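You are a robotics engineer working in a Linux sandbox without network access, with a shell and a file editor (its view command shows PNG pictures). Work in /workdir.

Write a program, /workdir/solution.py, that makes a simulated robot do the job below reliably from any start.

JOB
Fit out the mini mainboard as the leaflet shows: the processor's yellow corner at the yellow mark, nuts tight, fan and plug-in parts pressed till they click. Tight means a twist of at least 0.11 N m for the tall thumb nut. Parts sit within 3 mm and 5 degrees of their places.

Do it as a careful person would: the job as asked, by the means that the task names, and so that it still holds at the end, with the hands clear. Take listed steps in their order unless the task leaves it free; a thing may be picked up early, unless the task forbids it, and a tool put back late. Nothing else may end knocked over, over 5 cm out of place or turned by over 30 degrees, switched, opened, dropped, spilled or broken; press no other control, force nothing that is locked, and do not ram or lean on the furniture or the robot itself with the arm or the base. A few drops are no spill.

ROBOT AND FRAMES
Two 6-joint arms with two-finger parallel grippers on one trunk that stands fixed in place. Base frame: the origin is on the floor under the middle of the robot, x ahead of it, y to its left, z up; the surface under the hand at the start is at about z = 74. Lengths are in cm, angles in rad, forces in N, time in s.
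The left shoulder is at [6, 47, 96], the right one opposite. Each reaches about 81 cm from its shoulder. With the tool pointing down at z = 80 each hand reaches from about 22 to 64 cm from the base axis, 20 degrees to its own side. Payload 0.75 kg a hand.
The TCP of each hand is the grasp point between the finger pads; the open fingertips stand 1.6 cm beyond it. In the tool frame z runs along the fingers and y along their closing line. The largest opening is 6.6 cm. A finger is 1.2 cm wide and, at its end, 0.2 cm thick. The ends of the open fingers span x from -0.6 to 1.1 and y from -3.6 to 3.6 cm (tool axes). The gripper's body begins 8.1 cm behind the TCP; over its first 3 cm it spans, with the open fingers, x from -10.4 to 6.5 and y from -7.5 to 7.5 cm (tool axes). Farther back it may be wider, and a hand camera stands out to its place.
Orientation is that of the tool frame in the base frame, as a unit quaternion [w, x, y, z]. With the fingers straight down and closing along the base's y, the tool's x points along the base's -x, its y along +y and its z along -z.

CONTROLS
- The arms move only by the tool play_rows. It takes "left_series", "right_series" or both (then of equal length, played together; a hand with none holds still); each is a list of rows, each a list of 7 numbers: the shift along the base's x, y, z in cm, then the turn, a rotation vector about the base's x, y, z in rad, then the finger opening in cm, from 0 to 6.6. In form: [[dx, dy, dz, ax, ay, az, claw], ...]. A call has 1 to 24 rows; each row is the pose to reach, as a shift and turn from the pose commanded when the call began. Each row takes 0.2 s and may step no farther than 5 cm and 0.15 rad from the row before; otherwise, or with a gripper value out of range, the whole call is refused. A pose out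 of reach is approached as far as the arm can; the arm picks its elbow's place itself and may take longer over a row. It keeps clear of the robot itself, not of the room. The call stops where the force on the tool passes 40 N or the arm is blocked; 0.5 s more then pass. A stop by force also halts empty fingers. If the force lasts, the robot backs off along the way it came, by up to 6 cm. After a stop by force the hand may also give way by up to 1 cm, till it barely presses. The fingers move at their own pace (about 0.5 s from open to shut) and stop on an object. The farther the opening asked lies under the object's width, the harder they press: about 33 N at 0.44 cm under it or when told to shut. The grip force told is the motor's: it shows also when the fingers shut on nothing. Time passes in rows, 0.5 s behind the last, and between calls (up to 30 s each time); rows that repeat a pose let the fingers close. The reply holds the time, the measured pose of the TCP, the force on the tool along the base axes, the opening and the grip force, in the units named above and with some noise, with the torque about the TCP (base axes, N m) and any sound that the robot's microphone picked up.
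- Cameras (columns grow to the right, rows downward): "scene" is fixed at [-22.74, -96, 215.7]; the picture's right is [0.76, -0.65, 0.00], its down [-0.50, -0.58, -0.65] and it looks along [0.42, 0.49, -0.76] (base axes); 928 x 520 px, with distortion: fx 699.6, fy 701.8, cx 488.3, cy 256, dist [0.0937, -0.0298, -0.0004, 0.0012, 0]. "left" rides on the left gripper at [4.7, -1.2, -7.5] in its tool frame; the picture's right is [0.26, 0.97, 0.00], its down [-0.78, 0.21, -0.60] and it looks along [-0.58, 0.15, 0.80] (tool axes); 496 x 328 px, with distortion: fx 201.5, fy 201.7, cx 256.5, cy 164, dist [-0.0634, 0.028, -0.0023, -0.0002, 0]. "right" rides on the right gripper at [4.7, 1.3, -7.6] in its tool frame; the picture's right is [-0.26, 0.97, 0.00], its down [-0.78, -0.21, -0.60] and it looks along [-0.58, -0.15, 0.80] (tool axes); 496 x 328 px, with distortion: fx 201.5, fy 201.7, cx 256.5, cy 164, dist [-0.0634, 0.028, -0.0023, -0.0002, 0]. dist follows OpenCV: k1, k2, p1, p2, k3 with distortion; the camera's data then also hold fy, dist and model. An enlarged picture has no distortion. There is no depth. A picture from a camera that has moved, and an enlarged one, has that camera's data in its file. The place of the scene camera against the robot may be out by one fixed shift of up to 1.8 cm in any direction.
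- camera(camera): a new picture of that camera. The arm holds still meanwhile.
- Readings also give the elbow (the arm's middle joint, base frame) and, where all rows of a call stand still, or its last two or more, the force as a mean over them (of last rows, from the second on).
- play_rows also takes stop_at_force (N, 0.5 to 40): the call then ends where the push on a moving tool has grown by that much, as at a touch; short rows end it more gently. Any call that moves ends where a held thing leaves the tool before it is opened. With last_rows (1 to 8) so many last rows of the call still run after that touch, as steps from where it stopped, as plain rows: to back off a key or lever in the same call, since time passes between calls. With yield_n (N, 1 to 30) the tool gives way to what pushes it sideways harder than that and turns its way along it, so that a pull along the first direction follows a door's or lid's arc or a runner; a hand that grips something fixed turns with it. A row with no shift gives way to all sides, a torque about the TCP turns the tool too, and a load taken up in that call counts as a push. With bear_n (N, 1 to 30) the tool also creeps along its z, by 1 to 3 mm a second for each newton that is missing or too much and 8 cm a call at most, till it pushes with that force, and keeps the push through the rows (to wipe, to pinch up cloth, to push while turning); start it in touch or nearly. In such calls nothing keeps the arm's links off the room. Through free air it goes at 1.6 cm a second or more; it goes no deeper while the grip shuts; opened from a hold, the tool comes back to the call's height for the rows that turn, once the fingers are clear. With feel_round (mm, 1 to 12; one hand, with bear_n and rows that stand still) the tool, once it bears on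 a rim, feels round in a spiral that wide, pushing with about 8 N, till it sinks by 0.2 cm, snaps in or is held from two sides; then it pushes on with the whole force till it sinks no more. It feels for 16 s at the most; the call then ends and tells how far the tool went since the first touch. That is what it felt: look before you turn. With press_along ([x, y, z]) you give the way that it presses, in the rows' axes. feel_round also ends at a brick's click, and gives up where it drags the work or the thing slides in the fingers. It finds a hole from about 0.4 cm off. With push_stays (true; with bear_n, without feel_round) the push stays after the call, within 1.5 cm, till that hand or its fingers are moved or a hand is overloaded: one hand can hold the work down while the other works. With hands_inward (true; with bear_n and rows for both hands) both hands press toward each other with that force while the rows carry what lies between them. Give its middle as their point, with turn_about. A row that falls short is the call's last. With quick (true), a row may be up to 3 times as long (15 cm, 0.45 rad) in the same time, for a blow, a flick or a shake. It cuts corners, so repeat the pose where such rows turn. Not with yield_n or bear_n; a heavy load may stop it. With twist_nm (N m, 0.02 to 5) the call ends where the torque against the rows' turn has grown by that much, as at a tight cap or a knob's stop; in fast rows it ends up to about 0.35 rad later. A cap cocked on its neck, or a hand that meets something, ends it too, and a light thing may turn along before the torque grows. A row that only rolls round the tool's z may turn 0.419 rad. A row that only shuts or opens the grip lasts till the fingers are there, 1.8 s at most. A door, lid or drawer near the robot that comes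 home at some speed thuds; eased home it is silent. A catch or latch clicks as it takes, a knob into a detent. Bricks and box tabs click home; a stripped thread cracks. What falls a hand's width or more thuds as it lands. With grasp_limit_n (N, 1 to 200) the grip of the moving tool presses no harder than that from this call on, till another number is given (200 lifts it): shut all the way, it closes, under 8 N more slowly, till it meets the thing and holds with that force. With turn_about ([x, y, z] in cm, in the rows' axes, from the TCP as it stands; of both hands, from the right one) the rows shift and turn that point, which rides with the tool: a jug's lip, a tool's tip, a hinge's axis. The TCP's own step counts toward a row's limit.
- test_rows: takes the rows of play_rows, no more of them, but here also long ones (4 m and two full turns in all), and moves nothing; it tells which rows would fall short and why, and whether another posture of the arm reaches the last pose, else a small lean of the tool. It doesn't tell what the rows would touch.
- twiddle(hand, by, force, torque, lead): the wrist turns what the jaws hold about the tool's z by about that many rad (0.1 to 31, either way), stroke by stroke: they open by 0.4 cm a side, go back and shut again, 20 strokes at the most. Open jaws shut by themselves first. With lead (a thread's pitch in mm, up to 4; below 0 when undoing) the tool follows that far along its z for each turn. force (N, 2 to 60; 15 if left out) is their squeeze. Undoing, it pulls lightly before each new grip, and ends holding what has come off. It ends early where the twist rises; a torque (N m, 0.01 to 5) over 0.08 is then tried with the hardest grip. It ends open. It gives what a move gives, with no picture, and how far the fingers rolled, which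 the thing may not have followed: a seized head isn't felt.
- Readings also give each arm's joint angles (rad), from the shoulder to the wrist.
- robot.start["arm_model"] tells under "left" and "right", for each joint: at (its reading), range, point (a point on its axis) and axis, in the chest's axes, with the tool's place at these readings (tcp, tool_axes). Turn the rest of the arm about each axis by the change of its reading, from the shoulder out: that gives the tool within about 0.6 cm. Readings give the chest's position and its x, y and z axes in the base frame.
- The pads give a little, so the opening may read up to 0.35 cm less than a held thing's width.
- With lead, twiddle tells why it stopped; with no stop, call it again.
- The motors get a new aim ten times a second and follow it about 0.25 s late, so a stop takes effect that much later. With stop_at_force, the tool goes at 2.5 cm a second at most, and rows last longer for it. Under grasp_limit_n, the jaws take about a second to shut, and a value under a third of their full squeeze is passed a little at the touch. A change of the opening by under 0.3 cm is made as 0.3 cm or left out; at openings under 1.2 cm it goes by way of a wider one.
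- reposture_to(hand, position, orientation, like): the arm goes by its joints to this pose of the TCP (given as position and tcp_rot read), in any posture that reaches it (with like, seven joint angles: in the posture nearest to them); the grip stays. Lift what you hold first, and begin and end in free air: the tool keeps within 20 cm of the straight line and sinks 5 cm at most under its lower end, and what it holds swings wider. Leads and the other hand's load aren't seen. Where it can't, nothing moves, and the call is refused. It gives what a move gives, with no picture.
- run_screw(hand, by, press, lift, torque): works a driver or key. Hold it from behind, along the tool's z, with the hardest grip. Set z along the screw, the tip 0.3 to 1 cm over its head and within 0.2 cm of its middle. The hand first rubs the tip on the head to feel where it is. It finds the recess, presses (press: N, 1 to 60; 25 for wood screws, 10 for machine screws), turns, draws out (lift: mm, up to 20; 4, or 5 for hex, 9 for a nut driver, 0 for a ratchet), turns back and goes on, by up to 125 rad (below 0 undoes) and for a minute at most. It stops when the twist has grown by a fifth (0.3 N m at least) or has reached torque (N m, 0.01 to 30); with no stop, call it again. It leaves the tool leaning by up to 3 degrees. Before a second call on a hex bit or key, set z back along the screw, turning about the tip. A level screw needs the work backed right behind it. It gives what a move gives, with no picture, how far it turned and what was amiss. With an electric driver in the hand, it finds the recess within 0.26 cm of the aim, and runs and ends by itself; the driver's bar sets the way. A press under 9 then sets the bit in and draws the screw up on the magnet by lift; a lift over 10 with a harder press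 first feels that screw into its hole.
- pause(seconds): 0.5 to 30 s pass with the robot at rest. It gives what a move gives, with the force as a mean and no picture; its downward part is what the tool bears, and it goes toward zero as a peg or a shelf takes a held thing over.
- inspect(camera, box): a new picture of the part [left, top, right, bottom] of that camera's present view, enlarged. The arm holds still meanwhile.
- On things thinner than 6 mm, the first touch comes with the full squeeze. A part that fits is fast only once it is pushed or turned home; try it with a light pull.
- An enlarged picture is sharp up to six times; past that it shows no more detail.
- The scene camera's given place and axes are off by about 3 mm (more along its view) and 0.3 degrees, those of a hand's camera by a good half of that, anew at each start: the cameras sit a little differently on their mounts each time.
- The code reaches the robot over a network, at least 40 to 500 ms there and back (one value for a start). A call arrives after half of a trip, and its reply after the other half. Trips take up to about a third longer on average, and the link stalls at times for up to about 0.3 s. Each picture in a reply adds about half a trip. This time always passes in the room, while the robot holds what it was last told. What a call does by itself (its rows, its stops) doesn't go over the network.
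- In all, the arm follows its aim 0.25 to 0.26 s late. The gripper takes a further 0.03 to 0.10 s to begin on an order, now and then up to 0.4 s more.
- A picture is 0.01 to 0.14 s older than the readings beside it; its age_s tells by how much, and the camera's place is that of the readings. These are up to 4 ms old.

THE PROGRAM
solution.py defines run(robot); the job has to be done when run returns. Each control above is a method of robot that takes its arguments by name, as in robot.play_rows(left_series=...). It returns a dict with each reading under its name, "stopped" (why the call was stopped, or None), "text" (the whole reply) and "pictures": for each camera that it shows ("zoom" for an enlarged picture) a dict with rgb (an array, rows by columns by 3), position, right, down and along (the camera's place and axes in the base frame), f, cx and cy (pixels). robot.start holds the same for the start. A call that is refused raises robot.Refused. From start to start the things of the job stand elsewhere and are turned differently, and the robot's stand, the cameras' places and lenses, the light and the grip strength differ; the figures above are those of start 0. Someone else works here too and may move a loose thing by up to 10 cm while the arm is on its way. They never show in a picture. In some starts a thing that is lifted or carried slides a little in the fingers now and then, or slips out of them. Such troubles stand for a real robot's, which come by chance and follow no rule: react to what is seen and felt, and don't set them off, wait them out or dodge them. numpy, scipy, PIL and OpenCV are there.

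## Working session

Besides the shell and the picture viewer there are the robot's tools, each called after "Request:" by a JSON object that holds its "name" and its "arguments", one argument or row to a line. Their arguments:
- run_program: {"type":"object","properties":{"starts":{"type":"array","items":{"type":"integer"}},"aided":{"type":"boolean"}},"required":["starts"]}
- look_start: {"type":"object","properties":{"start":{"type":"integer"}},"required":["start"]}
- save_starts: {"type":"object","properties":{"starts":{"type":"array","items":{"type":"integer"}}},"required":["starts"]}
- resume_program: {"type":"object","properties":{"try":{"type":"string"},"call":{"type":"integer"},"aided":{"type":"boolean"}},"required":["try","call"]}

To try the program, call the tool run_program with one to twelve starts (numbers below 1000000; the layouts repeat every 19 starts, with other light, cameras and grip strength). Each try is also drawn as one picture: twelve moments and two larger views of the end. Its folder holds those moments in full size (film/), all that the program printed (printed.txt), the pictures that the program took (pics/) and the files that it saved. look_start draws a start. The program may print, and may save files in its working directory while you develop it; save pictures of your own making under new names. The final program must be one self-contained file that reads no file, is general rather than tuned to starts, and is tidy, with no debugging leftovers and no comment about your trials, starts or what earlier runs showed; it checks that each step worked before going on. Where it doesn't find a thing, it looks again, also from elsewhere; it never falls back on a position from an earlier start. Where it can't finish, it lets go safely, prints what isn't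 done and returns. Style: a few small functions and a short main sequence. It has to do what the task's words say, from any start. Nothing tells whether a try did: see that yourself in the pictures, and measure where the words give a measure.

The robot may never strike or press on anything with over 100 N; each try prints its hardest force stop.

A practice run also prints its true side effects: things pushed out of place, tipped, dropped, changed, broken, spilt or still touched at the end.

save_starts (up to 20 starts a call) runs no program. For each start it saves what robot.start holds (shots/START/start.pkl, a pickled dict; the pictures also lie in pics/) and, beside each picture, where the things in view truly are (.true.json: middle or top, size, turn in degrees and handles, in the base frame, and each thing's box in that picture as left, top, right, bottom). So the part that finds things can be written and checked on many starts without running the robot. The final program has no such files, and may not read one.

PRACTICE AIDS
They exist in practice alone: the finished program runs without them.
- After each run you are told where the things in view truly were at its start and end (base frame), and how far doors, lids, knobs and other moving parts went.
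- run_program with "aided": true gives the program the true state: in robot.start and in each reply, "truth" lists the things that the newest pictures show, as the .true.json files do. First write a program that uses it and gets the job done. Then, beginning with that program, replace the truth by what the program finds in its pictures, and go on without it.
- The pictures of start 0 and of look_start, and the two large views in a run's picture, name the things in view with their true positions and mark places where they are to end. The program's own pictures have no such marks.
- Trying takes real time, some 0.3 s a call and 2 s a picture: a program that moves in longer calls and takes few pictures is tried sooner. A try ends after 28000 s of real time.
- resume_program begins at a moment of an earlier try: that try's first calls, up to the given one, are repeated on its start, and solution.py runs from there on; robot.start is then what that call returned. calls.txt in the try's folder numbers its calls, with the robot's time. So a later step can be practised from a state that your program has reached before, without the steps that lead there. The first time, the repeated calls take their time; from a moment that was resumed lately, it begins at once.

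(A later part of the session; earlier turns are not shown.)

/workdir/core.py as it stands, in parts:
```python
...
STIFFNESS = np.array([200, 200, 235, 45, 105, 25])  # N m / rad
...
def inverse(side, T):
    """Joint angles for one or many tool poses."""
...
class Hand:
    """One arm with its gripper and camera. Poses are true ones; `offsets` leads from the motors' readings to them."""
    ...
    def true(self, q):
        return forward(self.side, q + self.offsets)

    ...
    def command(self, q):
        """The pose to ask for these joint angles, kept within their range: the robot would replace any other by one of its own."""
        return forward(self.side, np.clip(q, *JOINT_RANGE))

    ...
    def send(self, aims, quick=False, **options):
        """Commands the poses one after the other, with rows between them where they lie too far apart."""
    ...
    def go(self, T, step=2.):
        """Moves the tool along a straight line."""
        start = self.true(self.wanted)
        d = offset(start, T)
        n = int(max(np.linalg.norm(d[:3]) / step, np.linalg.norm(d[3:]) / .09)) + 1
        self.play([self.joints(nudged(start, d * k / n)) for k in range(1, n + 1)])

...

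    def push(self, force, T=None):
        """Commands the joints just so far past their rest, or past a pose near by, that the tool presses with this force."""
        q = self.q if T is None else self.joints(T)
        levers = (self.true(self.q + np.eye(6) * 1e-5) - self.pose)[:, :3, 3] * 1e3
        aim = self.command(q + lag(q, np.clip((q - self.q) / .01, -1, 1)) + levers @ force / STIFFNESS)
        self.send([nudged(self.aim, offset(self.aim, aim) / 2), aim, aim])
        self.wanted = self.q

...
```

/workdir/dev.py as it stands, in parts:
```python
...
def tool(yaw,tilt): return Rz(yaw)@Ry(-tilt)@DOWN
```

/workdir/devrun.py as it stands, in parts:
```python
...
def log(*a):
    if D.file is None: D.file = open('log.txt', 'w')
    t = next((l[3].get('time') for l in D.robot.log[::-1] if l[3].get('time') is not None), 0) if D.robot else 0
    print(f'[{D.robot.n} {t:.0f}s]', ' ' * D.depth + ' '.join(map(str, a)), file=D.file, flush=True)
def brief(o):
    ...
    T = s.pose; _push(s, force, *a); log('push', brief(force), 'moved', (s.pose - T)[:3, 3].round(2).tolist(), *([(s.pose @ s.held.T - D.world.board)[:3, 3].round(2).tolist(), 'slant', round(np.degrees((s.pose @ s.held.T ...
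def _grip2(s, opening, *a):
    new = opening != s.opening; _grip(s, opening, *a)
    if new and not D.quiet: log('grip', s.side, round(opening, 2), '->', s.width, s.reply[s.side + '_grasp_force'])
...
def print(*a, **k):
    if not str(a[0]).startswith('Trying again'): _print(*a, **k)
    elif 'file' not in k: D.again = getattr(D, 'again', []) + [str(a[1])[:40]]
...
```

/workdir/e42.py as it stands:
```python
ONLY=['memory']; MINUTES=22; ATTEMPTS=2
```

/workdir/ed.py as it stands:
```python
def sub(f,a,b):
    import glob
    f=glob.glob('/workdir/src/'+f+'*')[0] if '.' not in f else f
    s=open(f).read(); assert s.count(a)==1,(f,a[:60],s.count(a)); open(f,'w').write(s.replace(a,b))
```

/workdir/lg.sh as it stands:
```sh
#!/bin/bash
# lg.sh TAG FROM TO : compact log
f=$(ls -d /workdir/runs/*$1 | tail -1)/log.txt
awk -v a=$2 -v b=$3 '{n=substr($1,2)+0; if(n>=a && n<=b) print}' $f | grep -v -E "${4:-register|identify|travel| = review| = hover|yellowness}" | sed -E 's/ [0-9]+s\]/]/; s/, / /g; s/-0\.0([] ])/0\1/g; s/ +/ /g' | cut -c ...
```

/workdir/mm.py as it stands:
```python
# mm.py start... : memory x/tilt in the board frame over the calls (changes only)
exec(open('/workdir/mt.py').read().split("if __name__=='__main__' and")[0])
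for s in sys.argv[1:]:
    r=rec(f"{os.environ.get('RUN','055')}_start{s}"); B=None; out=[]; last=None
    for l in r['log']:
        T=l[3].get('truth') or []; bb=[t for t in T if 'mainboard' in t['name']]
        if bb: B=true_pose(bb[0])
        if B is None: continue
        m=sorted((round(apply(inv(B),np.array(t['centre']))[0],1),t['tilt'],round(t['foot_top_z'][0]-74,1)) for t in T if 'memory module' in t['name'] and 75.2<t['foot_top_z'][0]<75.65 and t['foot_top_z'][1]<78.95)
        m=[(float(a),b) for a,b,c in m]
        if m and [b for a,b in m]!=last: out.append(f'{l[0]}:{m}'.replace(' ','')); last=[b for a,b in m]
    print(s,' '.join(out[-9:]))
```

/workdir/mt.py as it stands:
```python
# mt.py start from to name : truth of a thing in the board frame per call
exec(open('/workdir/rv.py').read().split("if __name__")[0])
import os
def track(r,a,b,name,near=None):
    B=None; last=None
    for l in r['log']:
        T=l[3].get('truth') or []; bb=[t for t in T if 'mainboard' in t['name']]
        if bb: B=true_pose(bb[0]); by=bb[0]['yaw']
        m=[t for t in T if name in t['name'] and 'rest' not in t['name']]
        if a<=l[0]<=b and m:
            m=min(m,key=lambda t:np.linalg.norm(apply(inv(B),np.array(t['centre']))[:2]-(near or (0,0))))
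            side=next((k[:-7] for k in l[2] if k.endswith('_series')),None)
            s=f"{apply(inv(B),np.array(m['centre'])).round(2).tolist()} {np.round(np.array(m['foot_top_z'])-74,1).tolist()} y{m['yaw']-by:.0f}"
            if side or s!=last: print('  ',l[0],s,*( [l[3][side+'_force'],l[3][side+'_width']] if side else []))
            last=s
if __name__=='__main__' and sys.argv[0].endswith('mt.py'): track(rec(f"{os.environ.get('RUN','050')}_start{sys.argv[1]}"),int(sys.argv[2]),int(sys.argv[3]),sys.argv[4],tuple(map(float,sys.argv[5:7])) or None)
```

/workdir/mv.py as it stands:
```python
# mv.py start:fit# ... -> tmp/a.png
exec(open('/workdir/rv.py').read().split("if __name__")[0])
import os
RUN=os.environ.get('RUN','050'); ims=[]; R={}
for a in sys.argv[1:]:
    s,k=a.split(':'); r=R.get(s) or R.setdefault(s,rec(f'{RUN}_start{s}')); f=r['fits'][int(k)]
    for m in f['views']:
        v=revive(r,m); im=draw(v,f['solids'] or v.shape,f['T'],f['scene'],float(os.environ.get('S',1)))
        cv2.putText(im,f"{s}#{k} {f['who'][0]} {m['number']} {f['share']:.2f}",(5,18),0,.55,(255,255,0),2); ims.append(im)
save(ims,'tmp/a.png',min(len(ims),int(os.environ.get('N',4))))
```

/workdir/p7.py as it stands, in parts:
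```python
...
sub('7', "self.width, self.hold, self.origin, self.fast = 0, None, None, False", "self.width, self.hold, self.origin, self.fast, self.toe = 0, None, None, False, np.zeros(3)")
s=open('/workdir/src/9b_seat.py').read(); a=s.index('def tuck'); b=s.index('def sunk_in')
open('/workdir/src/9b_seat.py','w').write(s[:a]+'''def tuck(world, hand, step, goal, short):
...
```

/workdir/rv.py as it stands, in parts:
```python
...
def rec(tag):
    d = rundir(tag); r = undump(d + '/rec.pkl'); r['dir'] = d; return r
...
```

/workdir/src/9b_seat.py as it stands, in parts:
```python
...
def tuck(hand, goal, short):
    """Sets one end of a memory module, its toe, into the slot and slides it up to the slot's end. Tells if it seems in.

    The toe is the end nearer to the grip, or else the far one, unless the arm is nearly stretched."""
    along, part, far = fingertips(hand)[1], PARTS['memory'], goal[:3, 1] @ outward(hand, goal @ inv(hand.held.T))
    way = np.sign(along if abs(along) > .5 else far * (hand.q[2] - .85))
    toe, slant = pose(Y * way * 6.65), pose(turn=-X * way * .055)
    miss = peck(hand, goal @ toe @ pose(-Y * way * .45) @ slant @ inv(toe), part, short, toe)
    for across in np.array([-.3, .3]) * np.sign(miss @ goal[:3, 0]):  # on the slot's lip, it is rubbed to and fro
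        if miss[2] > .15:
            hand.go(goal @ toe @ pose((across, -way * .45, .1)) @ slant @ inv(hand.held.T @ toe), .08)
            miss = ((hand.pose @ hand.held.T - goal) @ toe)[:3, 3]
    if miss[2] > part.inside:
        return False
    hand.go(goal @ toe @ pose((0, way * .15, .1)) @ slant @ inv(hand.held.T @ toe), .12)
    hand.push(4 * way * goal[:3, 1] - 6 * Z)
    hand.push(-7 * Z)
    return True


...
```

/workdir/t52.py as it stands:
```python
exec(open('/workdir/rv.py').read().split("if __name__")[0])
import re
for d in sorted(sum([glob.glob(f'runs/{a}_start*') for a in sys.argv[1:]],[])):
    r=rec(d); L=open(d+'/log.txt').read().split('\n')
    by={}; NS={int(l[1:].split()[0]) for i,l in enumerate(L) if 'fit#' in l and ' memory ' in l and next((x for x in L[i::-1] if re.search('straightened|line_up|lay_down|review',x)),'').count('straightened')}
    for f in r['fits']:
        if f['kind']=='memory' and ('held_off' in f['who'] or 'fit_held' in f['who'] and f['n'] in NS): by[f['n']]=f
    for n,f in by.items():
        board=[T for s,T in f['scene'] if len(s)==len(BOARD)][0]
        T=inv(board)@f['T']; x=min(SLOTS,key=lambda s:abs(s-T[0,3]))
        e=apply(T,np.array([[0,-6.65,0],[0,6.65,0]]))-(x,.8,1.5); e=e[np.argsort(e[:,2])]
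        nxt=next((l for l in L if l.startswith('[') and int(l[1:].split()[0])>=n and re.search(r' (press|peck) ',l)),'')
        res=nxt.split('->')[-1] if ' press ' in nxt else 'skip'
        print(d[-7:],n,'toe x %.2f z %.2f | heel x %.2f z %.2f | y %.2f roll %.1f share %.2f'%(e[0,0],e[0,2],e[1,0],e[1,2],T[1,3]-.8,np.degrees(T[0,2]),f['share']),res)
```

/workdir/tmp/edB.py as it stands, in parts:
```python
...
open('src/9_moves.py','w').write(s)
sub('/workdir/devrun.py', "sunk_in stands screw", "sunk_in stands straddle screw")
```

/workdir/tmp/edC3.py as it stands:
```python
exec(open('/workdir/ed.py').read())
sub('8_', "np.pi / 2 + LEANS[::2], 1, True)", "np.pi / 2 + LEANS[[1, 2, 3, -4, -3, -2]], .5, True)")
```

```bash
cd /workdir; python3 t52.py 058 | cut -c1-100; ./lg.sh 058_start20 0 9999 'register|identify|travel| = review| = hover|yellowness|settle|fit#|line_up|fingertips|tuck' | awk '/ plug /{p++} p>=3' | cut -c1-130 | head -40; export RUN=058; python3 mm.py 20 26 59 78 28 21 34 36
```

```text
start20 154 toe x -0.07 z 0.23 | heel x 0.07 z 1.02 | y -0.06 roll -0.7 share 0.61  True
start20 212 toe x 0.06 z 0.35 | heel x 0.05 z 0.89 | y -0.01 roll 0.1 share 0.63  False
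start20 238 toe x 0.20 z 0.39 | heel x 0.17 z 1.06 | y 0.01 roll 0.3 share 0.65 skip
start20 243 toe x 0.03 z 0.53 | heel x 0.22 z 0.75 | y -0.01 roll -0.5 share 0.49 skip
start20 248 toe x 0.05 z 0.54 | heel x 0.15 z 0.74 | y 0.00 roll -0.4 share 0.55 skip
start20 348 toe x 0.04 z 0.33 | heel x 0.12 z 0.90 | y 0.06 roll 0.2 share 0.70  False
start20 353 toe x 0.03 z 0.37 | heel x 0.01 z 0.87 | y 0.07 roll -0.2 share 0.64  False
start20 426 toe x 0.14 z 0.39 | heel x 0.16 z 0.96 | y 0.04 roll 0.2 share 0.61 skip
start20 431 toe x 0.10 z 0.44 | heel x 0.12 z 0.92 | y 0.02 roll -0.2 share 0.61 skip
start20 436 toe x 0.08 z 0.44 | heel x 0.11 z 0.92 | y 0.03 roll -0.4 share 0.64 skip
start21 157 toe x 0.06 z 0.26 | heel x 0.39 z 0.71 | y -0.08 roll 0.9 share 0.58 skip
start21 162 toe x 0.06 z 0.29 | heel x 0.29 z 0.55 | y -0.02 roll 0.7 share 0.59 skip
start21 167 toe x 0.05 z 0.30 | heel x 0.18 z 0.43 | y -0.02 roll -0.1 share 0.53 skip
start21 192 toe x 0.14 z 0.39 | heel x 0.13 z 0.54 | y -0.04 roll 0.8 share 0.56  True
start21 197 toe x 0.08 z 0.31 | heel x 0.16 z 0.48 | y -0.02 roll 0.7 share 0.52  True
start21 202 toe x 0.03 z 0.22 | heel x 0.12 z 0.34 | y -0.03 roll 0.2 share 0.69  True
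start21 256 toe x 0.07 z 0.32 | heel x 0.52 z 0.80 | y -0.06 roll 1.2 share 0.53 skip
start21 261 toe x 0.07 z 0.30 | heel x 0.28 z 0.56 | y -0.01 roll 0.1 share 0.54 skip
start21 266 toe x 0.06 z 0.31 | heel x 0.19 z 0.50 | y -0.01 roll -0.2 share 0.55 skip
start21 282 toe x 0.05 z 0.11 | heel x 0.14 z 0.88 | y -0.00 roll 0.8 share 0.62  True
start26 146 toe x 0.03 z 0.03 | heel x 0.16 z 0.83 | y -0.01 roll -0.5 share 0.48  True
start26 197 toe x 0.01 z 0.23 | heel x 0.14 z 0.80 | y 0.02 roll -0.0 share 0.77  True
start28 158 toe x -0.09 z 0.24 | heel x -0.05 z 0.87 | y -0.13 roll 0.3 share 0.50  True
start28 213 toe x 0.04 z 0.12 | heel x -0.02 z 0.88 | y 0.04 roll -0.1 share 0.62  True
start34 150 toe x -0.02 z 0.20 | heel x 0.21 z 0.81 | y -0.06 roll 0.6 share 0.47  True
start34 195 toe x 0.00 z 0.09 | heel x 0.01 z 0.89 | y 0.02 roll 0.1 share 0.42  True
start36 150 toe x -0.03 z 0.40 | heel x 0.21 z 0.71 | y -0.09 roll 0.7 share 0.59  True
start36 155 toe x -0.08 z 0.23 | heel x 0.10 z 0.43 | y -0.11 roll 0.0 share 0.58  True
start36 206 toe x -0.07 z 0.18 | heel x 0.03 z 0.88 | y 0.00 roll 0.4 share 0.73  True
start59 148 toe x 0.09 z 0.29 | heel x 0.31 z 0.49 | y -0.03 roll 1.2 share 0.48 skip
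start59 153 toe x 0.07 z 0.30 | heel x 0.29 z 0.43 | y -0.02 roll -0.1 share 0.51 skip
start59 158 toe x 0.10 z 0.28 | heel x 0.25 z 0.45 | y -0.01 roll 0.3 share 0.53 skip
start59 181 toe x 0.49 z -0.33 | heel x 0.69 z -0.04 | y -0.46 roll -0.0 share 0.55 skip
start59 202 toe x 0.12 z 0.31 | heel x 0.44 z 0.50 | y -0.10 roll 1.4 share 0.47 skip
start59 207 toe x 0.30 z 0.29 | heel x 0.11 z 0.31 | y -0.07 roll 0.4 share 0.53 skip
start59 230 toe x 0.13 z 0.12 | heel x 0.14 z 0.89 | y -0.03 roll -0.0 share 0.60  True
start59 280 toe x 0.17 z 0.48 | heel x 0.58 z 0.62 | y -0.07 roll 1.4 share 0.47 skip
start59 285 toe x 0.46 z 0.48 | heel x 0.22 z 0.52 | y -0.08 roll -0.1 share 0.50 skip
start59 301 toe x 0.24 z 0.47 | heel x 0.51 z 0.48 | y -0.06 roll 1.7 share 0.55 skip
start59 325 toe x 0.05 z 0.09 | heel x 0.15 z 0.86 | y -0.03 roll 0.3 share 0.51  True
start78 202 toe x 0.03 z 0.06 | heel x 0.11 z 0.82 | y -0.04 roll 0.6 share 0.81  True
start78 251 toe x 0.05 z 0.17 | heel x 0.27 z 0.83 | y 0.00 roll 0.9 share 0.49  True
start78 256 toe x 0.00 z 0.06 | heel x 0.14 z 0.62 | y -0.00 roll 0.4 share 0.55  True
[187] plug left memory <7.30 0.80 1.50 y0 t0>
[203] peck left <50.26 8.07 75.88 y0 t3> 0.070 <-0.00 -6.65 -0.00 y0 t0> -> [0.181 -0.185 0.213]
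[207] push [0.018 -4.0 -5.998] moved [0.0 0.01 -0.03] [7.51 0.89 2.08] slant 2.9 read [1.9 1.7 6.9] HEARD
[208] push [0 0 -7.0] moved [0 0 0.01] [7.5 0.89 2.09] slant 2.9 read [-1.0 0.0 5.7] HEARD
[208] straightened left <7.30 0.80 1.50 y0 t0>
[212] = straightened <50.38 7.73 79.48 y89 t29>
[213] push [0 0 -12.0] moved [0.01 0 -0.03] [7.39 0.81 2.1] slant 2.4 read [2.2 -2.0 10.9] 
[214] push [0 0 -17.0] moved [-0.01 0.03 -0.16] [7.36 0.85 1.94] slant 2.6 read [0.1 -2.9 16.8] 
[215] push [0 0 -21.0] moved [0.0 0.01 -0.02] [7.38 0.86 1.92] slant 2.5 read [2.1 -3.2 23.4] 
[216] push [0 0 -25.0] moved [-0.01 -0.01 0.0] [7.36 0.84 1.92] slant 2.5 read [-1.2 -0.4 27.9] 
[216] press left (12 17 21 25) <50.38 7.73 79.48 y89 t29> -> False
[217] push [0 0 -5.0] moved [-0.06 0 -0.05] [7.32 0.83 1.87] slant 2.3 read [5.6 -6.0 3.5] 
[229] peck left <50.34 8.16 75.97 y0 t3> 0.049 <-0.00 -6.65 -0.00 y0 t0> -> [0.148 -0.106 0.312]
[233] push [0.018 -4.0 -6.013] moved [0.05 0.0 -0.03] [7.63 0.82 2.22] slant 3.4 read [-0.1 2.2 3.9] 
[234] push [0 0 -7.0] moved [-0.01 0.01 0.0] [7.62 0.83 2.22] slant 3.4 read [-0.3 0.5 5.0] 
[234] straightened left <7.30 0.80 1.50 y0 t0>
[239] push [0 0 -8.0] moved [-0.01 0.04 -0.11] [7.49 0.89 2.13] slant 3.3 read [5.8 -3.5 4.4] 
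[244] push [0 0 -8.0] moved [0.06 -0.01 -0.01] [7.47 0.82 2.16] slant 1.3 read [4.4 -3.3 8.0] 
[249] push [0 0 -8.0] moved [0.07 -0.06 0.0] [7.46 0.78 2.19] slant 1.3 read [2.5 -1.8 6.3] 
[258] peck left <50.36 8.26 76.04 y0 t3> 0.045 <-0.00 -6.65 -0.00 y0 t0> -> [0.166 -0.068 0.286]
[270] peck left <50.36 8.28 76.05 y0 t3> 0.066 <-0.00 -6.65 -0.00 y0 t0> -> [0.21 -0.154 0.351]
[283] peck left <50.40 8.29 76.04 y0 t3> 0.127 <-0.00 -6.65 -0.00 y0 t0> -> [0.254 -0.036 0.358]
[296] peck left <50.40 8.30 76.04 y0 t3> 0.070 <-0.00 -6.65 -0.00 y0 t0> -> [0.045 -0.049 0.421]
[307] peck left <50.26 8.21 76.02 y0 t3> 0.085 <-0.00 -6.65 -0.00 y0 t0> -> [0.164 -0.093 0.371]
[317] peck left <50.31 8.33 76.00 y1 t3> 0.076 <-0.00 -6.65 -0.00 y0 t0> -> [0.111 -0.063 0.424]
[319] !! plug Setback the memory didn't go in
[319] withdraw 
[320] push [0.0 0.0 0.0] moved [0.02 0.01 0.01] [7.53 1.14 2.22] slant 3.4 read [-0.2 -0.5 -0.5] 
[321] push [0.0 0.0 0.0] moved [0.07 0.0 0.02] read [-0.2 0.8 0.5] 
[322] grip right 2.07 -> 2.05 0.1
[326] put left False -> (True <50.34 7.80 75.50 y1 t0>)
[326] plug left memory <7.30 0.80 1.50 y0 t0>
[339] peck left <50.31 8.22 75.97 y0 t3> 0.070 <-0.00 -6.65 -0.00 y0 t0> -> [0.049 -0.003 0.272]
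[343] push [0.026 -4.0 -6.022] moved [-0.01 0.01 -0.08] [7.51 0.92 2.07] slant 3.6 read [3.0 1.2 5.8] 
[344] push [0 0 -7.0] moved [-0.01 -0.01 0.01] [7.5 0.91 2.08] slant 3.6 read [-0.1 -0.9 5.5] 
[344] straightened left <7.30 0.80 1.50 y0 t0>
[349] push [0 0 -8.0] moved [0.01 0.02 0.01] [7.4 0.92 2.14] slant 2.8 read [5.7 -4.6 4.7] 
[353] = straightened <50.40 7.89 79.32 y88 t30>
[354] push [0 0 -12.0] moved [0.04 -0.03 0] [7.36 0.88 2.14] slant 2.6 read [0.6 -0.5 12.6] 
[355] push [0 0 -17.0] moved [-0.01 0.0 0.01] [7.36 0.88 2.15] slant 2.5 read [-0.7 0.0 19.0] 
20 157:[(5.0,0)]
26 149:[(5.0,0)] 199:[(5.0,0),(7.3,0)]
59 177:[(5.6,2)] 234:[(5.1,3)] 270:[(5.1,2)] 329:[(5.1,2),(7.4,2)]
78 136:[(13.0,0)] 206:[(5.1,1)] 257:[(5.1,1),(7.4,1)] 259:[(5.1,0),(7.4,1)]
28 161:[(5.1,1)] 162:[(5.1,2)] 163:[(5.1,1)] 216:[(5.1,1),(7.4,1)]
21 204:[(5.0,1)] 285:[(5.0,1),(7.4,2)]
34 153:[(5.1,2)] 189:[(5.1,1)] 198:[(5.1,1),(7.4,1)]
36 157:[(5.0,1)] 210:[(5.0,1),(7.3,1)]
```

```bash
cd /workdir; export RUN=058; ./lg.sh 058_start20 209 212 | head; ./lg.sh 058_start20 350 353 | head -5; k=$(./lg.sh 058_start20 209 212 | grep ' memory ' | head -1 | sed -E 's/.*fit#([0-9]+).*/\1/');  k2=$(./lg.sh 058_start20 350 353 | grep ' memory ' | head -1 | sed -E 's/.*fit#([0-9]+).*/\1/'); S=1.5 N=2 python3 mv.py 20:$k 20:$k2
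```

```text
[212] fit#86 fit_about memory [210 211] share 0.63 moved [0 0.01 0.14] [-0.4 0.1 0.1]
[212] = straightened <50.38 7.73 79.48 y89 t29>
[353] fit#153 fit_about memory [351 352] share 0.64 moved [-0.01 -0.02 0.04] [-0.2 -0.1 -0.1]
[353] = straightened <50.40 7.89 79.32 y88 t30>
```

View /workdir/tmp/a.png

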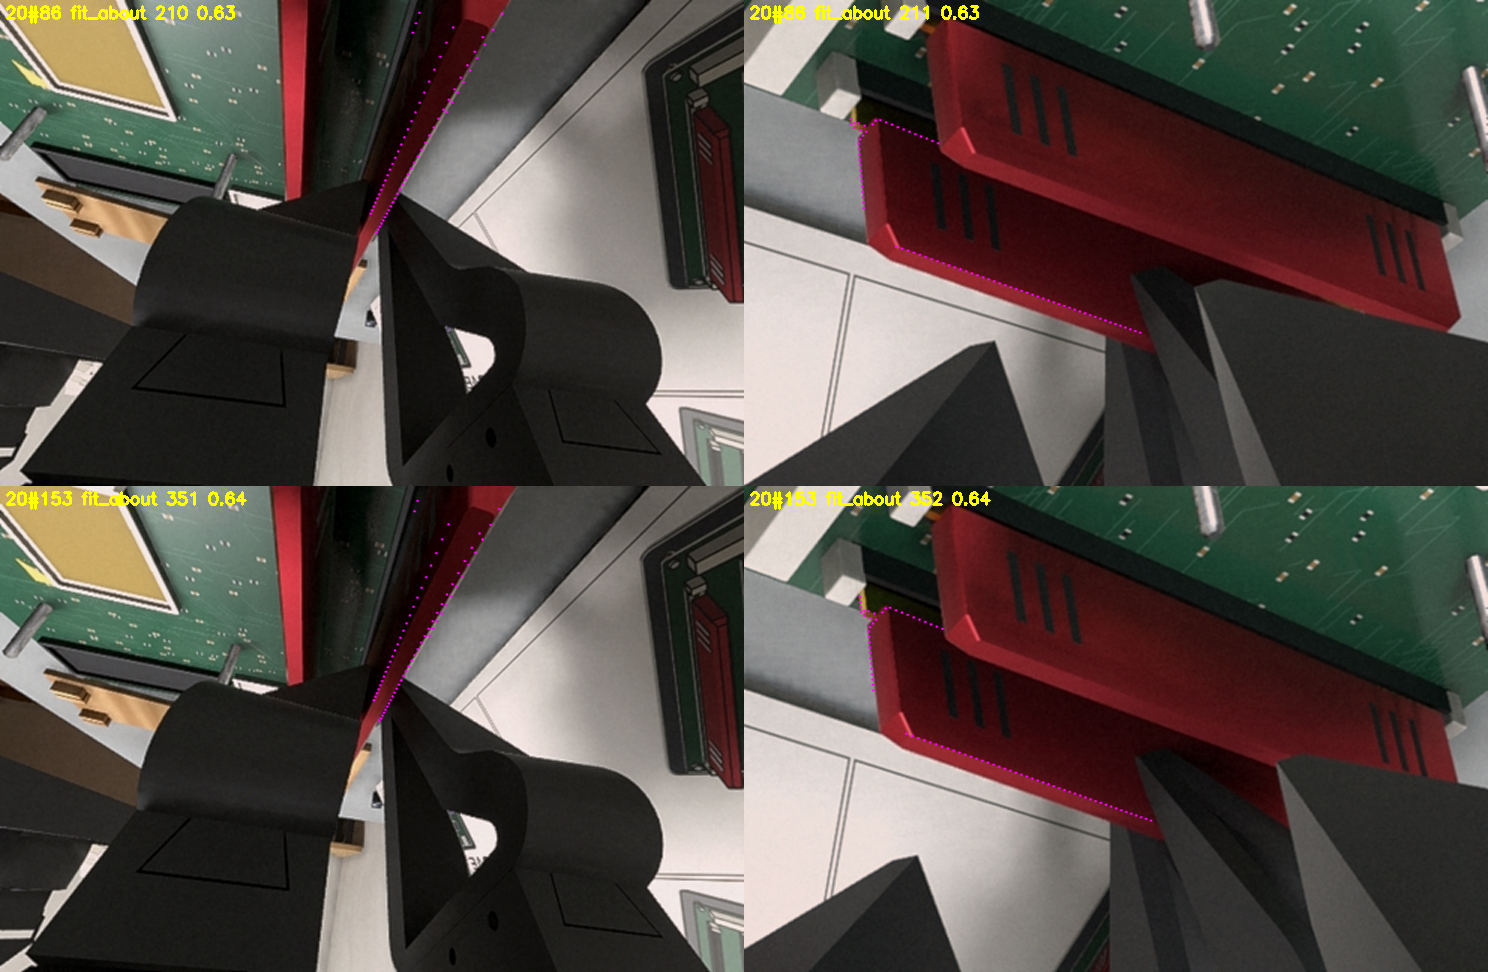

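```bash
cd /workdir; cat > t54.py <<'E'
exec(open('/workdir/rv.py').read().split("if __name__")[0])
r=rec(sys.argv[1]); a,b=map(int,sys.argv[2:4]); H={h.side:h for h in r['world'].hands}
for p in r['plays']:
    if a<=p['n']<=b and p['held']:
        h=H[p['side']]; T=h.true(p['q']); W=h.true(p['path'][-1]); l=[l for l in r['log'] if l[0]==p['n']][0][3]
        print(p['n'],p['who'],'tcp',T[:3,3].round(2),'miss',(T-W)[:3,3].round(2),'dq',((p['q']-p['path'][-1])*1000).round(0),'F',l[p['side']+'_force'])
E
python3 t54.py 058_start20 196 208;  python3 t54.py 058_start20 252 272; python3 t54.py 058_start20 332 344
```

```text
198 go tcp [50.12  8.22 80.05] miss [-0.02  0.09 -0.18] dq [-0. -0.  6.  4. -7.  1.] F [-4.8, 3.6, 0.0]
199 go tcp [50.06  8.12 81.06] miss [-0.08 -0.02  0.04] dq [-0. -1. -0. -1.  4.  3.] F [-1.3, -0.3, -2.0]
200 go tcp [50.05  8.07 80.27] miss [-0.09 -0.07  0.05] dq [-0.  2. -5. -2.  9.  1.] F [-1.2, -0.5, 0.6]
201 peck tcp [50.29  8.26 80.12] miss [ 0.15  0.13 -0.1 ] dq [ 3.  4. -6.  4.  3. -1.] F [-1.4, 1.7, 0.7]
202 peck tcp [50.12  8.13 80.21] miss [ 0.02  0.06 -0.01] dq [ 1.  2. -4.  4.  6. -1.] F [-1.8, 1.2, 0.8]
203 peck tcp [50.47  7.88 79.46] miss [ 0.17 -0.23  0.16] dq [ -1.   6. -16.  -1.   7.  -1.] F [-2.8, 2.1, 2.6]
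204 go tcp [50.24  8.11 79.56] miss [0.25 0.04 0.21] dq [  2.   1. -10.   8.   6.  -7.] F [4.4, -4.0, -1.9]
205 go tcp [50.45  7.94 79.48] miss [-0.14 -0.13  0.13] dq [-3.  0. -6.  2. 10. -2.] F [-4.3, 3.2, 1.2]
206 go tcp [50.48  7.69 79.5 ] miss [0.19 0.22 0.16] dq [ 6. -3.  1. -3.  2.  6.] F [-2.7, 2.0, 2.7]
255 go tcp [50.41  8.26 80.26] miss [0.13 0.04 0.22] dq [ 2. -4. -0. -1. -0. -1.] F [-4.7, 2.2, 0.2]
256 go tcp [50.38  8.23 80.96] miss [0.1  0.01 0.12] dq [ -1.   3. -12.  12.  11. -13.] F [0.4, 0.1, -2.4]
257 go tcp [50.28  8.18 79.96] miss [ 0.   -0.04 -0.08] dq [-1.  3. -5.  4.  3.  2.] F [0.5, -0.6, 1.0]
258 peck tcp [50.58  8.08 79.37] miss [ 0.15 -0.08  0.25] dq [ 0. -0. -8.  3.  5. -4.] F [-5.1, 4.2, 5.9]
259 go tcp [50.45  8.21 79.41] miss [0.33 0.05 0.25] dq [ 2. -1. -8.  8.  1.  2.] F [7.4, -3.9, -2.6]
260 go tcp [50.82  7.89 79.5 ] miss [ 0.11 -0.28  0.34] dq [ -2.   0. -11.  -1.   4.   4.] F [-5.4, 3.7, 3.5]
261 go tcp [50.39  7.86 80.3 ] miss [-0.01 -0.02 -0.01] dq [-2.  2. -6.  9.  6. -5.] F [4.8, -4.0, -1.7]
266 go tcp [50.28  8.24 79.93] miss [ 0.01 -0.01 -0.1 ] dq [-1.  1.  2.  3. -5.  3.] F [-3.4, 2.0, -0.1]
267 peck tcp [50.48  8.21 79.94] miss [ 0.21 -0.04 -0.09] dq [  1.   9. -14.   2.   5.  -4.] F [-0.7, 0.9, 0.1]
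268 peck tcp [50.46  8.26 79.83] miss [ 0.2   0.04 -0.2 ] dq [  2.   9. -12.   5.   4.  -2.] F [-0.9, 0.3, 0.5]
269 peck tcp [50.42  8.11 79.98] miss [ 0.19 -0.05 -0.05] dq [  0.   6. -10.   3.   1.  -3.] F [0.6, -0.5, 0.7]
270 peck tcp [50.61  8.03 79.41] miss [ 0.2  -0.16  0.29] dq [ -0.   1. -12.   1.   5.  -2.] F [-4.9, 4.3, 5.1]
271 go tcp [50.52  8.15 79.33] miss [ 0.4  -0.04  0.17] dq [ 1.  1. -9.  6. -6. -2.] F [5.7, -3.9, -2.4]
272 go tcp [50.73  7.98 79.42] miss [ 0.01 -0.21  0.26] dq [-2. -0. -8.  1.  5.  1.] F [-5.8, 4.1, 4.0]
336 go tcp [50.21  8.1  79.98] miss [ 0.03 -0.12 -0.12] dq [-2.  5. -6.  3. -1. -2.] F [0.8, -0.3, -2.4]
337 peck tcp [50.27  8.32 79.99] miss [ 0.09  0.1  -0.1 ] dq [ 1.  1.  1.  4. -3. -1.] F [-0.4, 1.3, 0.8]
338 peck tcp [50.2   8.22 79.94] miss [ 0.04  0.05 -0.15] dq [-1.  3. -1.  7. -2. -2.] F [-1.7, 1.1, 1.0]
339 peck tcp [50.38  8.14 79.42] miss [ 0.07 -0.06  0.28] dq [-0. -4. -2.  1.  2.  1.] F [-5.7, 3.2, 4.6]
340 go tcp [50.32  8.26 79.41] miss [0.29 0.1  0.19] dq [ 2. -4.  1.  5. -8.  5.] F [8.0, -3.9, -2.6]
341 go tcp [50.52  8.06 79.32] miss [-0.11 -0.1   0.1 ] dq [-3. -4.  3.  2. -2.  3.] F [-5.0, 3.5, 3.2]
342 go tcp [50.55  7.78 79.39] miss [0.21 0.22 0.18] dq [ 5. -2. -4.  4.  6. -1.] F [-4.7, 3.9, 0.4]
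```

```bash
cd /workdir; cat > /tmp/e3.py <<'E'
exec(open('/workdir/ed.py').read())
sub('4_', """    def push(self, force, T=None):""", """    def bend(self, force):
        \"\"\"How far the joints give way to a force on the tool.\"\"\"
        return (self.true(self.q + np.eye(6) * 1e-5) - self.pose)[:, :3, 3] * 1e3 @ force / STIFFNESS

    def rub(self, force):
        \"\"\"Adds a force to the present command, and then the opposite one, so that what is pressed down slides to and fro.\"\"\"
        q, bend = inverse(self.side, self.aim), self.bend(force)
        self.send([self.command(q + bend * k / 3) for k in (1, 2, 3, 3, 1, 0, -1, -2, -3, -3, -1, 0, 1, 2, 0)])

    def push(self, force, T=None):""")
sub('4_', """        levers = (self.true(self.q + np.eye(6) * 1e-5) - self.pose)[:, :3, 3] * 1e3
""", "")
sub('4_', "levers @ force / STIFFNESS)", "self.bend(force))")
old=open('/workdir/src/9b_seat.py').read()
a=old.index('    for across in np.array([-.3'); b=old.index('        return False\n    hand.go(goal @ toe')
sub('9b', old[a:b], '''    if miss[2] > .1:
        hand.rub(-4.5 * goal[:3, 0] * np.sign(miss @ goal[:3, 0]))
    if ((hand.pose @ hand.held.T - goal) @ toe)[2, 3] > part.inside:
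''')
s=open('/workdir/devrun.py').read()
s=s.replace("def _grip2(", """_rub = Hand.rub
def _rub2(s, force):
    T = s.pose; _rub(s, force); log('rub', brief(force), 'moved', (s.pose - T)[:3, 3].round(2).tolist())
Hand.rub = _rub2
def _grip2(""",1)
open('/workdir/devrun.py','w').write(s)
E
python3 /tmp/e3.py; grep -n "def tuck" -A18 src/9b_seat.py; python3 build.py devrun.py e42.py
```

```text
83:def tuck(hand, goal, short):
84-    """Sets one end of a memory module, its toe, into the slot and slides it up to the slot's end. Tells if it seems in.
85-
86-    The toe is the end nearer to the grip, or else the far one, unless the arm is nearly stretched."""
87-    along, part, far = fingertips(hand)[1], PARTS['memory'], goal[:3, 1] @ outward(hand, goal @ inv(hand.held.T))
88-    way = np.sign(along if abs(along) > .5 else far * (hand.q[2] - .85))
89-    toe, slant = pose(Y * way * 6.65), pose(turn=-X * way * .055)
90-    miss = peck(hand, goal @ toe @ pose(-Y * way * .45) @ slant @ inv(toe), part, short, toe)
91-    if miss[2] > .1:
92-        hand.rub(-4.5 * goal[:3, 0] * np.sign(miss @ goal[:3, 0]))
93-    if ((hand.pose @ hand.held.T - goal) @ toe)[2, 3] > part.inside:
94-        return False
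95-    hand.go(goal @ toe @ pose((0, way * .15, .1)) @ slant @ inv(hand.held.T @ toe), .12)
96-    hand.push(4 * way * goal[:3, 1] - 6 * Z)
97-    hand.push(-7 * Z)
98-    return True
99-
100-
101-def held_off(world, hand, seat):
```

Request:
{"name": "run_program", "arguments": {
  "starts": [20,59,21,39],
  "aided": true
}}

```text
start 20: the program ran to its end; ended at 513 s after 366 calls; force stops 0; side effects: none; picture: runs/059_start20/film.png
truly, at the start (base frame, cm): green mainboard middle [42.7, 7.2, 76.0], turned 1.0 degrees; processor middle [42.9, 22.3, 75.7], turned -107.0 degrees; low cooler middle [48.1, 32.6, 75.5], turned 84.0 degrees; orange spacer middle [30.2, 26.0, 74.6], turned 93.0 degrees; orange spacer middle [60.4, 39.0, 74.6], turned -14.0 degrees; orange spacer middle [30.0, 33.5, 74.6], turned -79.0 degrees; orange spacer middle [29.4, 21.7, 74.6], turned 93.0 degrees; tall thumb nut middle [46.4, -8.4, 75.0], turned 53.0 degrees; tall thumb nut middle [50.0, -16.4, 75.8], turned -71.0 degrees; tall thumb nut middle [57.6, -20.0, 75.0], turned 8.0 degrees; tall thumb nut middle [62.9, -26.3, 75.0], turned 103.0 degrees; red memory module middle [35.7, -5.9, 76.2], turned -101.0 degrees; red memory module middle [34.9, -10.0, 76.2], turned -101.0 degrees; small fan middle [36.1, 32.1, 74.6], turned -101.0 degrees; blue drive middle [42.3, -20.2, 74.6], turned -128.0 degrees; gold heat sink middle [32.9, -21.8, 74.8], turned -123.0 degrees
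truly, at the end (base frame, cm): green mainboard middle [42.7, 7.3, 76.0], turned 1.0 degrees; processor middle [42.9, 22.3, 75.7], turned -107.0 degrees; low cooler middle [48.1, 32.6, 75.5], turned 84.0 degrees; orange spacer middle [30.2, 26.0, 74.6], turned 93.0 degrees; orange spacer middle [60.4, 39.0, 74.6], turned -14.0 degrees; orange spacer middle [30.0, 33.5, 74.6], turned -79.0 degrees; orange spacer middle [29.4, 21.7, 74.6], turned 93.0 degrees; tall thumb nut middle [46.4, -8.4, 75.0], turned 53.0 degrees; tall thumb nut middle [50.0, -16.4, 75.8], turned -71.0 degrees; red memory module middle [47.7, 8.1, 77.2], turned -179.0 degrees; red memory module middle [35.0, -10.2, 76.6], turned -102.0 degrees; small fan middle [36.1, 32.1, 74.6], turned -101.0 degrees; blue drive middle [42.3, -20.2, 74.6], turned -128.0 degrees; gold heat sink middle [32.9, -21.8, 74.8], turned -123.0 degrees; purple radio module middle [51.6, -30.9, 74.7], turned 67.0 degrees; processor rest middle [42.9, 22.3, 74.7], turned -107.0 degrees
The board is fitted out.
setbacks ["the fingers didn't get down", "the memory didn't go in"] gave up ['memory'] calls 366 min 8

start 59: the program ran to its end; ended at 471 s after 470 calls; force stops 0; side effects: none; picture: runs/059_start59/film.png
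truly, at the start (base frame, cm): green mainboard middle [52.6, 6.0, 76.0], turned -93.0 degrees; processor middle [43.0, 26.4, 75.7], turned -65.0 degrees; low cooler middle [53.2, 22.2, 75.5], turned -86.0 degrees; orange spacer middle [44.6, 32.3, 74.6], turned 66.0 degrees; orange spacer middle [66.5, 36.1, 74.6], turned 152.0 degrees; orange spacer middle [42.9, 41.9, 74.6], turned 2.0 degrees; orange spacer middle [40.1, 5.7, 74.6], turned -154.0 degrees; tall thumb nut middle [59.2, -7.9, 75.3], turned 165.0 degrees; tall thumb nut middle [61.2, -12.1, 76.4], turned -90.0 degrees; tall thumb nut middle [55.4, -16.9, 75.0], turned 53.0 degrees; tall thumb nut middle [56.9, -32.7, 75.0], turned 44.0 degrees; red memory module middle [47.7, -6.9, 76.2], turned -90.0 degrees; red memory module middle [47.7, -11.1, 76.2], turned -90.0 degrees; small fan middle [52.0, 34.0, 74.6], turned 107.0 degrees; blue drive middle [46.3, -23.6, 74.6], turned -2.0 degrees; gold heat sink middle [43.8, 19.8, 74.8], turned 152.0 degrees
truly, at the end (base frame, cm): green mainboard middle [52.8, 5.9, 76.0], turned -92.0 degrees; processor middle [43.0, 26.4, 75.7], turned -65.0 degrees; low cooler middle [53.2, 22.2, 75.5], turned -86.0 degrees; orange spacer middle [44.6, 32.3, 74.6], turned 66.0 degrees; orange spacer middle [66.5, 36.1, 74.6], turned 152.0 degrees; orange spacer middle [42.9, 41.9, 74.6], turned 2.0 degrees; orange spacer middle [40.1, 5.7, 74.6], turned -154.0 degrees; tall thumb nut middle [59.2, -7.9, 75.3], turned 165.0 degrees; tall thumb nut middle [61.2, -12.1, 76.4], turned -90.0 degrees; tall thumb nut middle [55.4, -16.9, 75.0], turned 53.0 degrees; tall thumb nut middle [56.9, -32.7, 75.0], turned 44.0 degrees; red memory module middle [53.4,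 -1.5, 77.2], turned -92.0 degrees; red memory module middle [53.5, 1.0, 77.2], turned -92.0 degrees; small fan middle [52.0, 34.0, 74.6], turned 107.0 degrees; blue drive middle [46.3, -23.6, 74.6], turned -2.0 degrees; gold heat sink middle [43.8, 19.8, 74.8], turned 152.0 degrees
The board is fitted out.
setbacks ["the memory didn't go in"] gave up [] calls 470 min 9

start 21: the program ran to its end; ended at 307 s after 205 calls; force stops 0; side effects: none; picture: runs/059_start21/film.png
truly, at the start (base frame, cm): green mainboard middle [52.6, 6.0, 76.0], turned -93.0 degrees; processor middle [43.0, 26.4, 75.7], turned -65.0 degrees; low cooler middle [53.2, 22.2, 75.5], turned -86.0 degrees; orange spacer middle [44.6, 32.3, 74.6], turned 66.0 degrees; orange spacer middle [66.5, 36.1, 74.6], turned 152.0 degrees; orange spacer middle [42.9, 41.9, 74.6], turned 2.0 degrees; orange spacer middle [40.1, 5.7, 74.6], turned -154.0 degrees; tall thumb nut middle [59.2, -7.9, 75.3], turned 165.0 degrees; tall thumb nut middle [61.2, -12.1, 76.4], turned -90.0 degrees; tall thumb nut middle [55.4, -16.9, 75.0], turned 53.0 degrees; tall thumb nut middle [56.9, -32.7, 75.0], turned 44.0 degrees; red memory module middle [47.7, -6.9, 76.2], turned -90.0 degrees; red memory module middle [47.7, -11.1, 76.2], turned -90.0 degrees; small fan middle [52.0, 34.0, 74.6], turned 107.0 degrees; blue drive middle [46.3, -23.6, 74.6], turned -2.0 degrees; gold heat sink middle [43.8, 19.8, 74.8], turned 152.0 degrees
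truly, at the end (base frame, cm): green mainboard middle [52.6, 6.1, 76.0], turned -93.0 degrees; processor middle [43.0, 26.4, 75.7], turned -65.0 degrees; low cooler middle [53.2, 22.2, 75.5], turned -86.0 degrees; orange spacer middle [44.6, 32.3, 74.6], turned 66.0 degrees; orange spacer middle [66.5, 36.1, 74.6], turned 152.0 degrees; orange spacer middle [42.9, 41.9, 74.6], turned 2.0 degrees; orange spacer middle [40.1, 5.7, 74.6], turned -154.0 degrees; tall thumb nut middle [59.2, -7.9, 75.3], turned 165.0 degrees; tall thumb nut middle [61.2, -12.1, 76.4], turned -90.0 degrees; tall thumb nut middle [55.4, -16.9, 75.0], turned 53.0 degrees; tall thumb nut middle [56.9, -32.7, 75.0], turned 44.0 degrees; red memory module middle [53.1, 1.0, 77.2], turned -94.0 degrees; red memory module middle [48.0, -12.4, 74.9], turned 90.0 degrees; small fan middle [52.0, 34.0, 74.6], turned 107.0 degrees; blue drive middle [46.3, -23.6, 74.6], turned -2.0 degrees; gold heat sink middle [43.8, 19.8, 74.8], turned 152.0 degrees
The board is fitted out.
setbacks ['no way was found to take the memory', 'no way was found to take the memory'] gave up ['memory'] calls 205 min 5

start 39: the program ran to its end; ended at 318 s after 248 calls; force stops 0; side effects: none; picture: runs/059_start39/film.png
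truly, at the start (base frame, cm): green mainboard middle [42.7, 7.2, 76.0], turned 1.0 degrees; processor middle [42.9, 22.3, 75.7], turned -107.0 degrees; low cooler middle [48.1, 32.6, 75.5], turned 84.0 degrees; orange spacer middle [30.2, 26.0, 74.6], turned 93.0 degrees; orange spacer middle [60.4, 39.0, 74.6], turned -14.0 degrees; orange spacer middle [30.1, 33.5, 74.6], turned -79.0 degrees; orange spacer middle [29.4, 21.7, 74.6], turned 93.0 degrees; tall thumb nut middle [46.4, -8.4, 75.0], turned 53.0 degrees; tall thumb nut middle [50.0, -16.5, 75.8], turned -71.0 degrees; tall thumb nut middle [57.6, -20.1, 75.0], turned 8.0 degrees; tall thumb nut middle [62.9, -26.3, 75.0], turned 103.0 degrees; red memory module middle [35.7, -5.9, 76.2], turned -101.0 degrees; red memory module middle [34.9, -10.0, 76.2], turned -101.0 degrees; small fan middle [36.1, 32.1, 74.6], turned -101.0 degrees; blue drive middle [42.3, -20.2, 74.6], turned -128.0 degrees; gold heat sink middle [32.9, -21.8, 74.8], turned -123.0 degrees
truly, at the end (base frame, cm): green mainboard middle [42.7, 7.2, 76.0], turned 1.0 degrees; processor middle [42.9, 22.3, 75.7], turned -107.0 degrees; low cooler middle [48.1, 32.6, 75.5], turned 84.0 degrees; orange spacer middle [30.2, 26.0, 74.6], turned 93.0 degrees; orange spacer middle [60.4, 39.0, 74.6], turned -14.0 degrees; orange spacer middle [30.1, 33.5, 74.6], turned -79.0 degrees; orange spacer middle [29.4, 21.7, 74.6], turned 93.0 degrees; tall thumb nut middle [46.4, -8.4, 75.0], turned 53.0 degrees; tall thumb nut middle [50.0, -16.5, 75.8], turned -71.0 degrees; tall thumb nut middle [57.6, -20.1, 75.0], turned 8.0 degrees; tall thumb nut middle [62.9, -26.3, 75.0], turned 103.0 degrees; red memory module middle [47.6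, 8.1, 77.2], turned -179.0 degrees; red memory module middle [53.3, 6.2, 74.5], turned 0.0 degrees; small fan middle [36.1, 32.1, 74.6], turned -101.0 degrees; blue drive middle [42.3, -20.2, 74.6], turned -128.0 degrees; gold heat sink middle [32.9, -21.8, 74.8], turned -123.0 degrees
The board is fitted out.
setbacks ['the right arm was stopped: stopped in ro', 'no way was found to take the memory'] gave up ['memory'] calls 248 min 5
```

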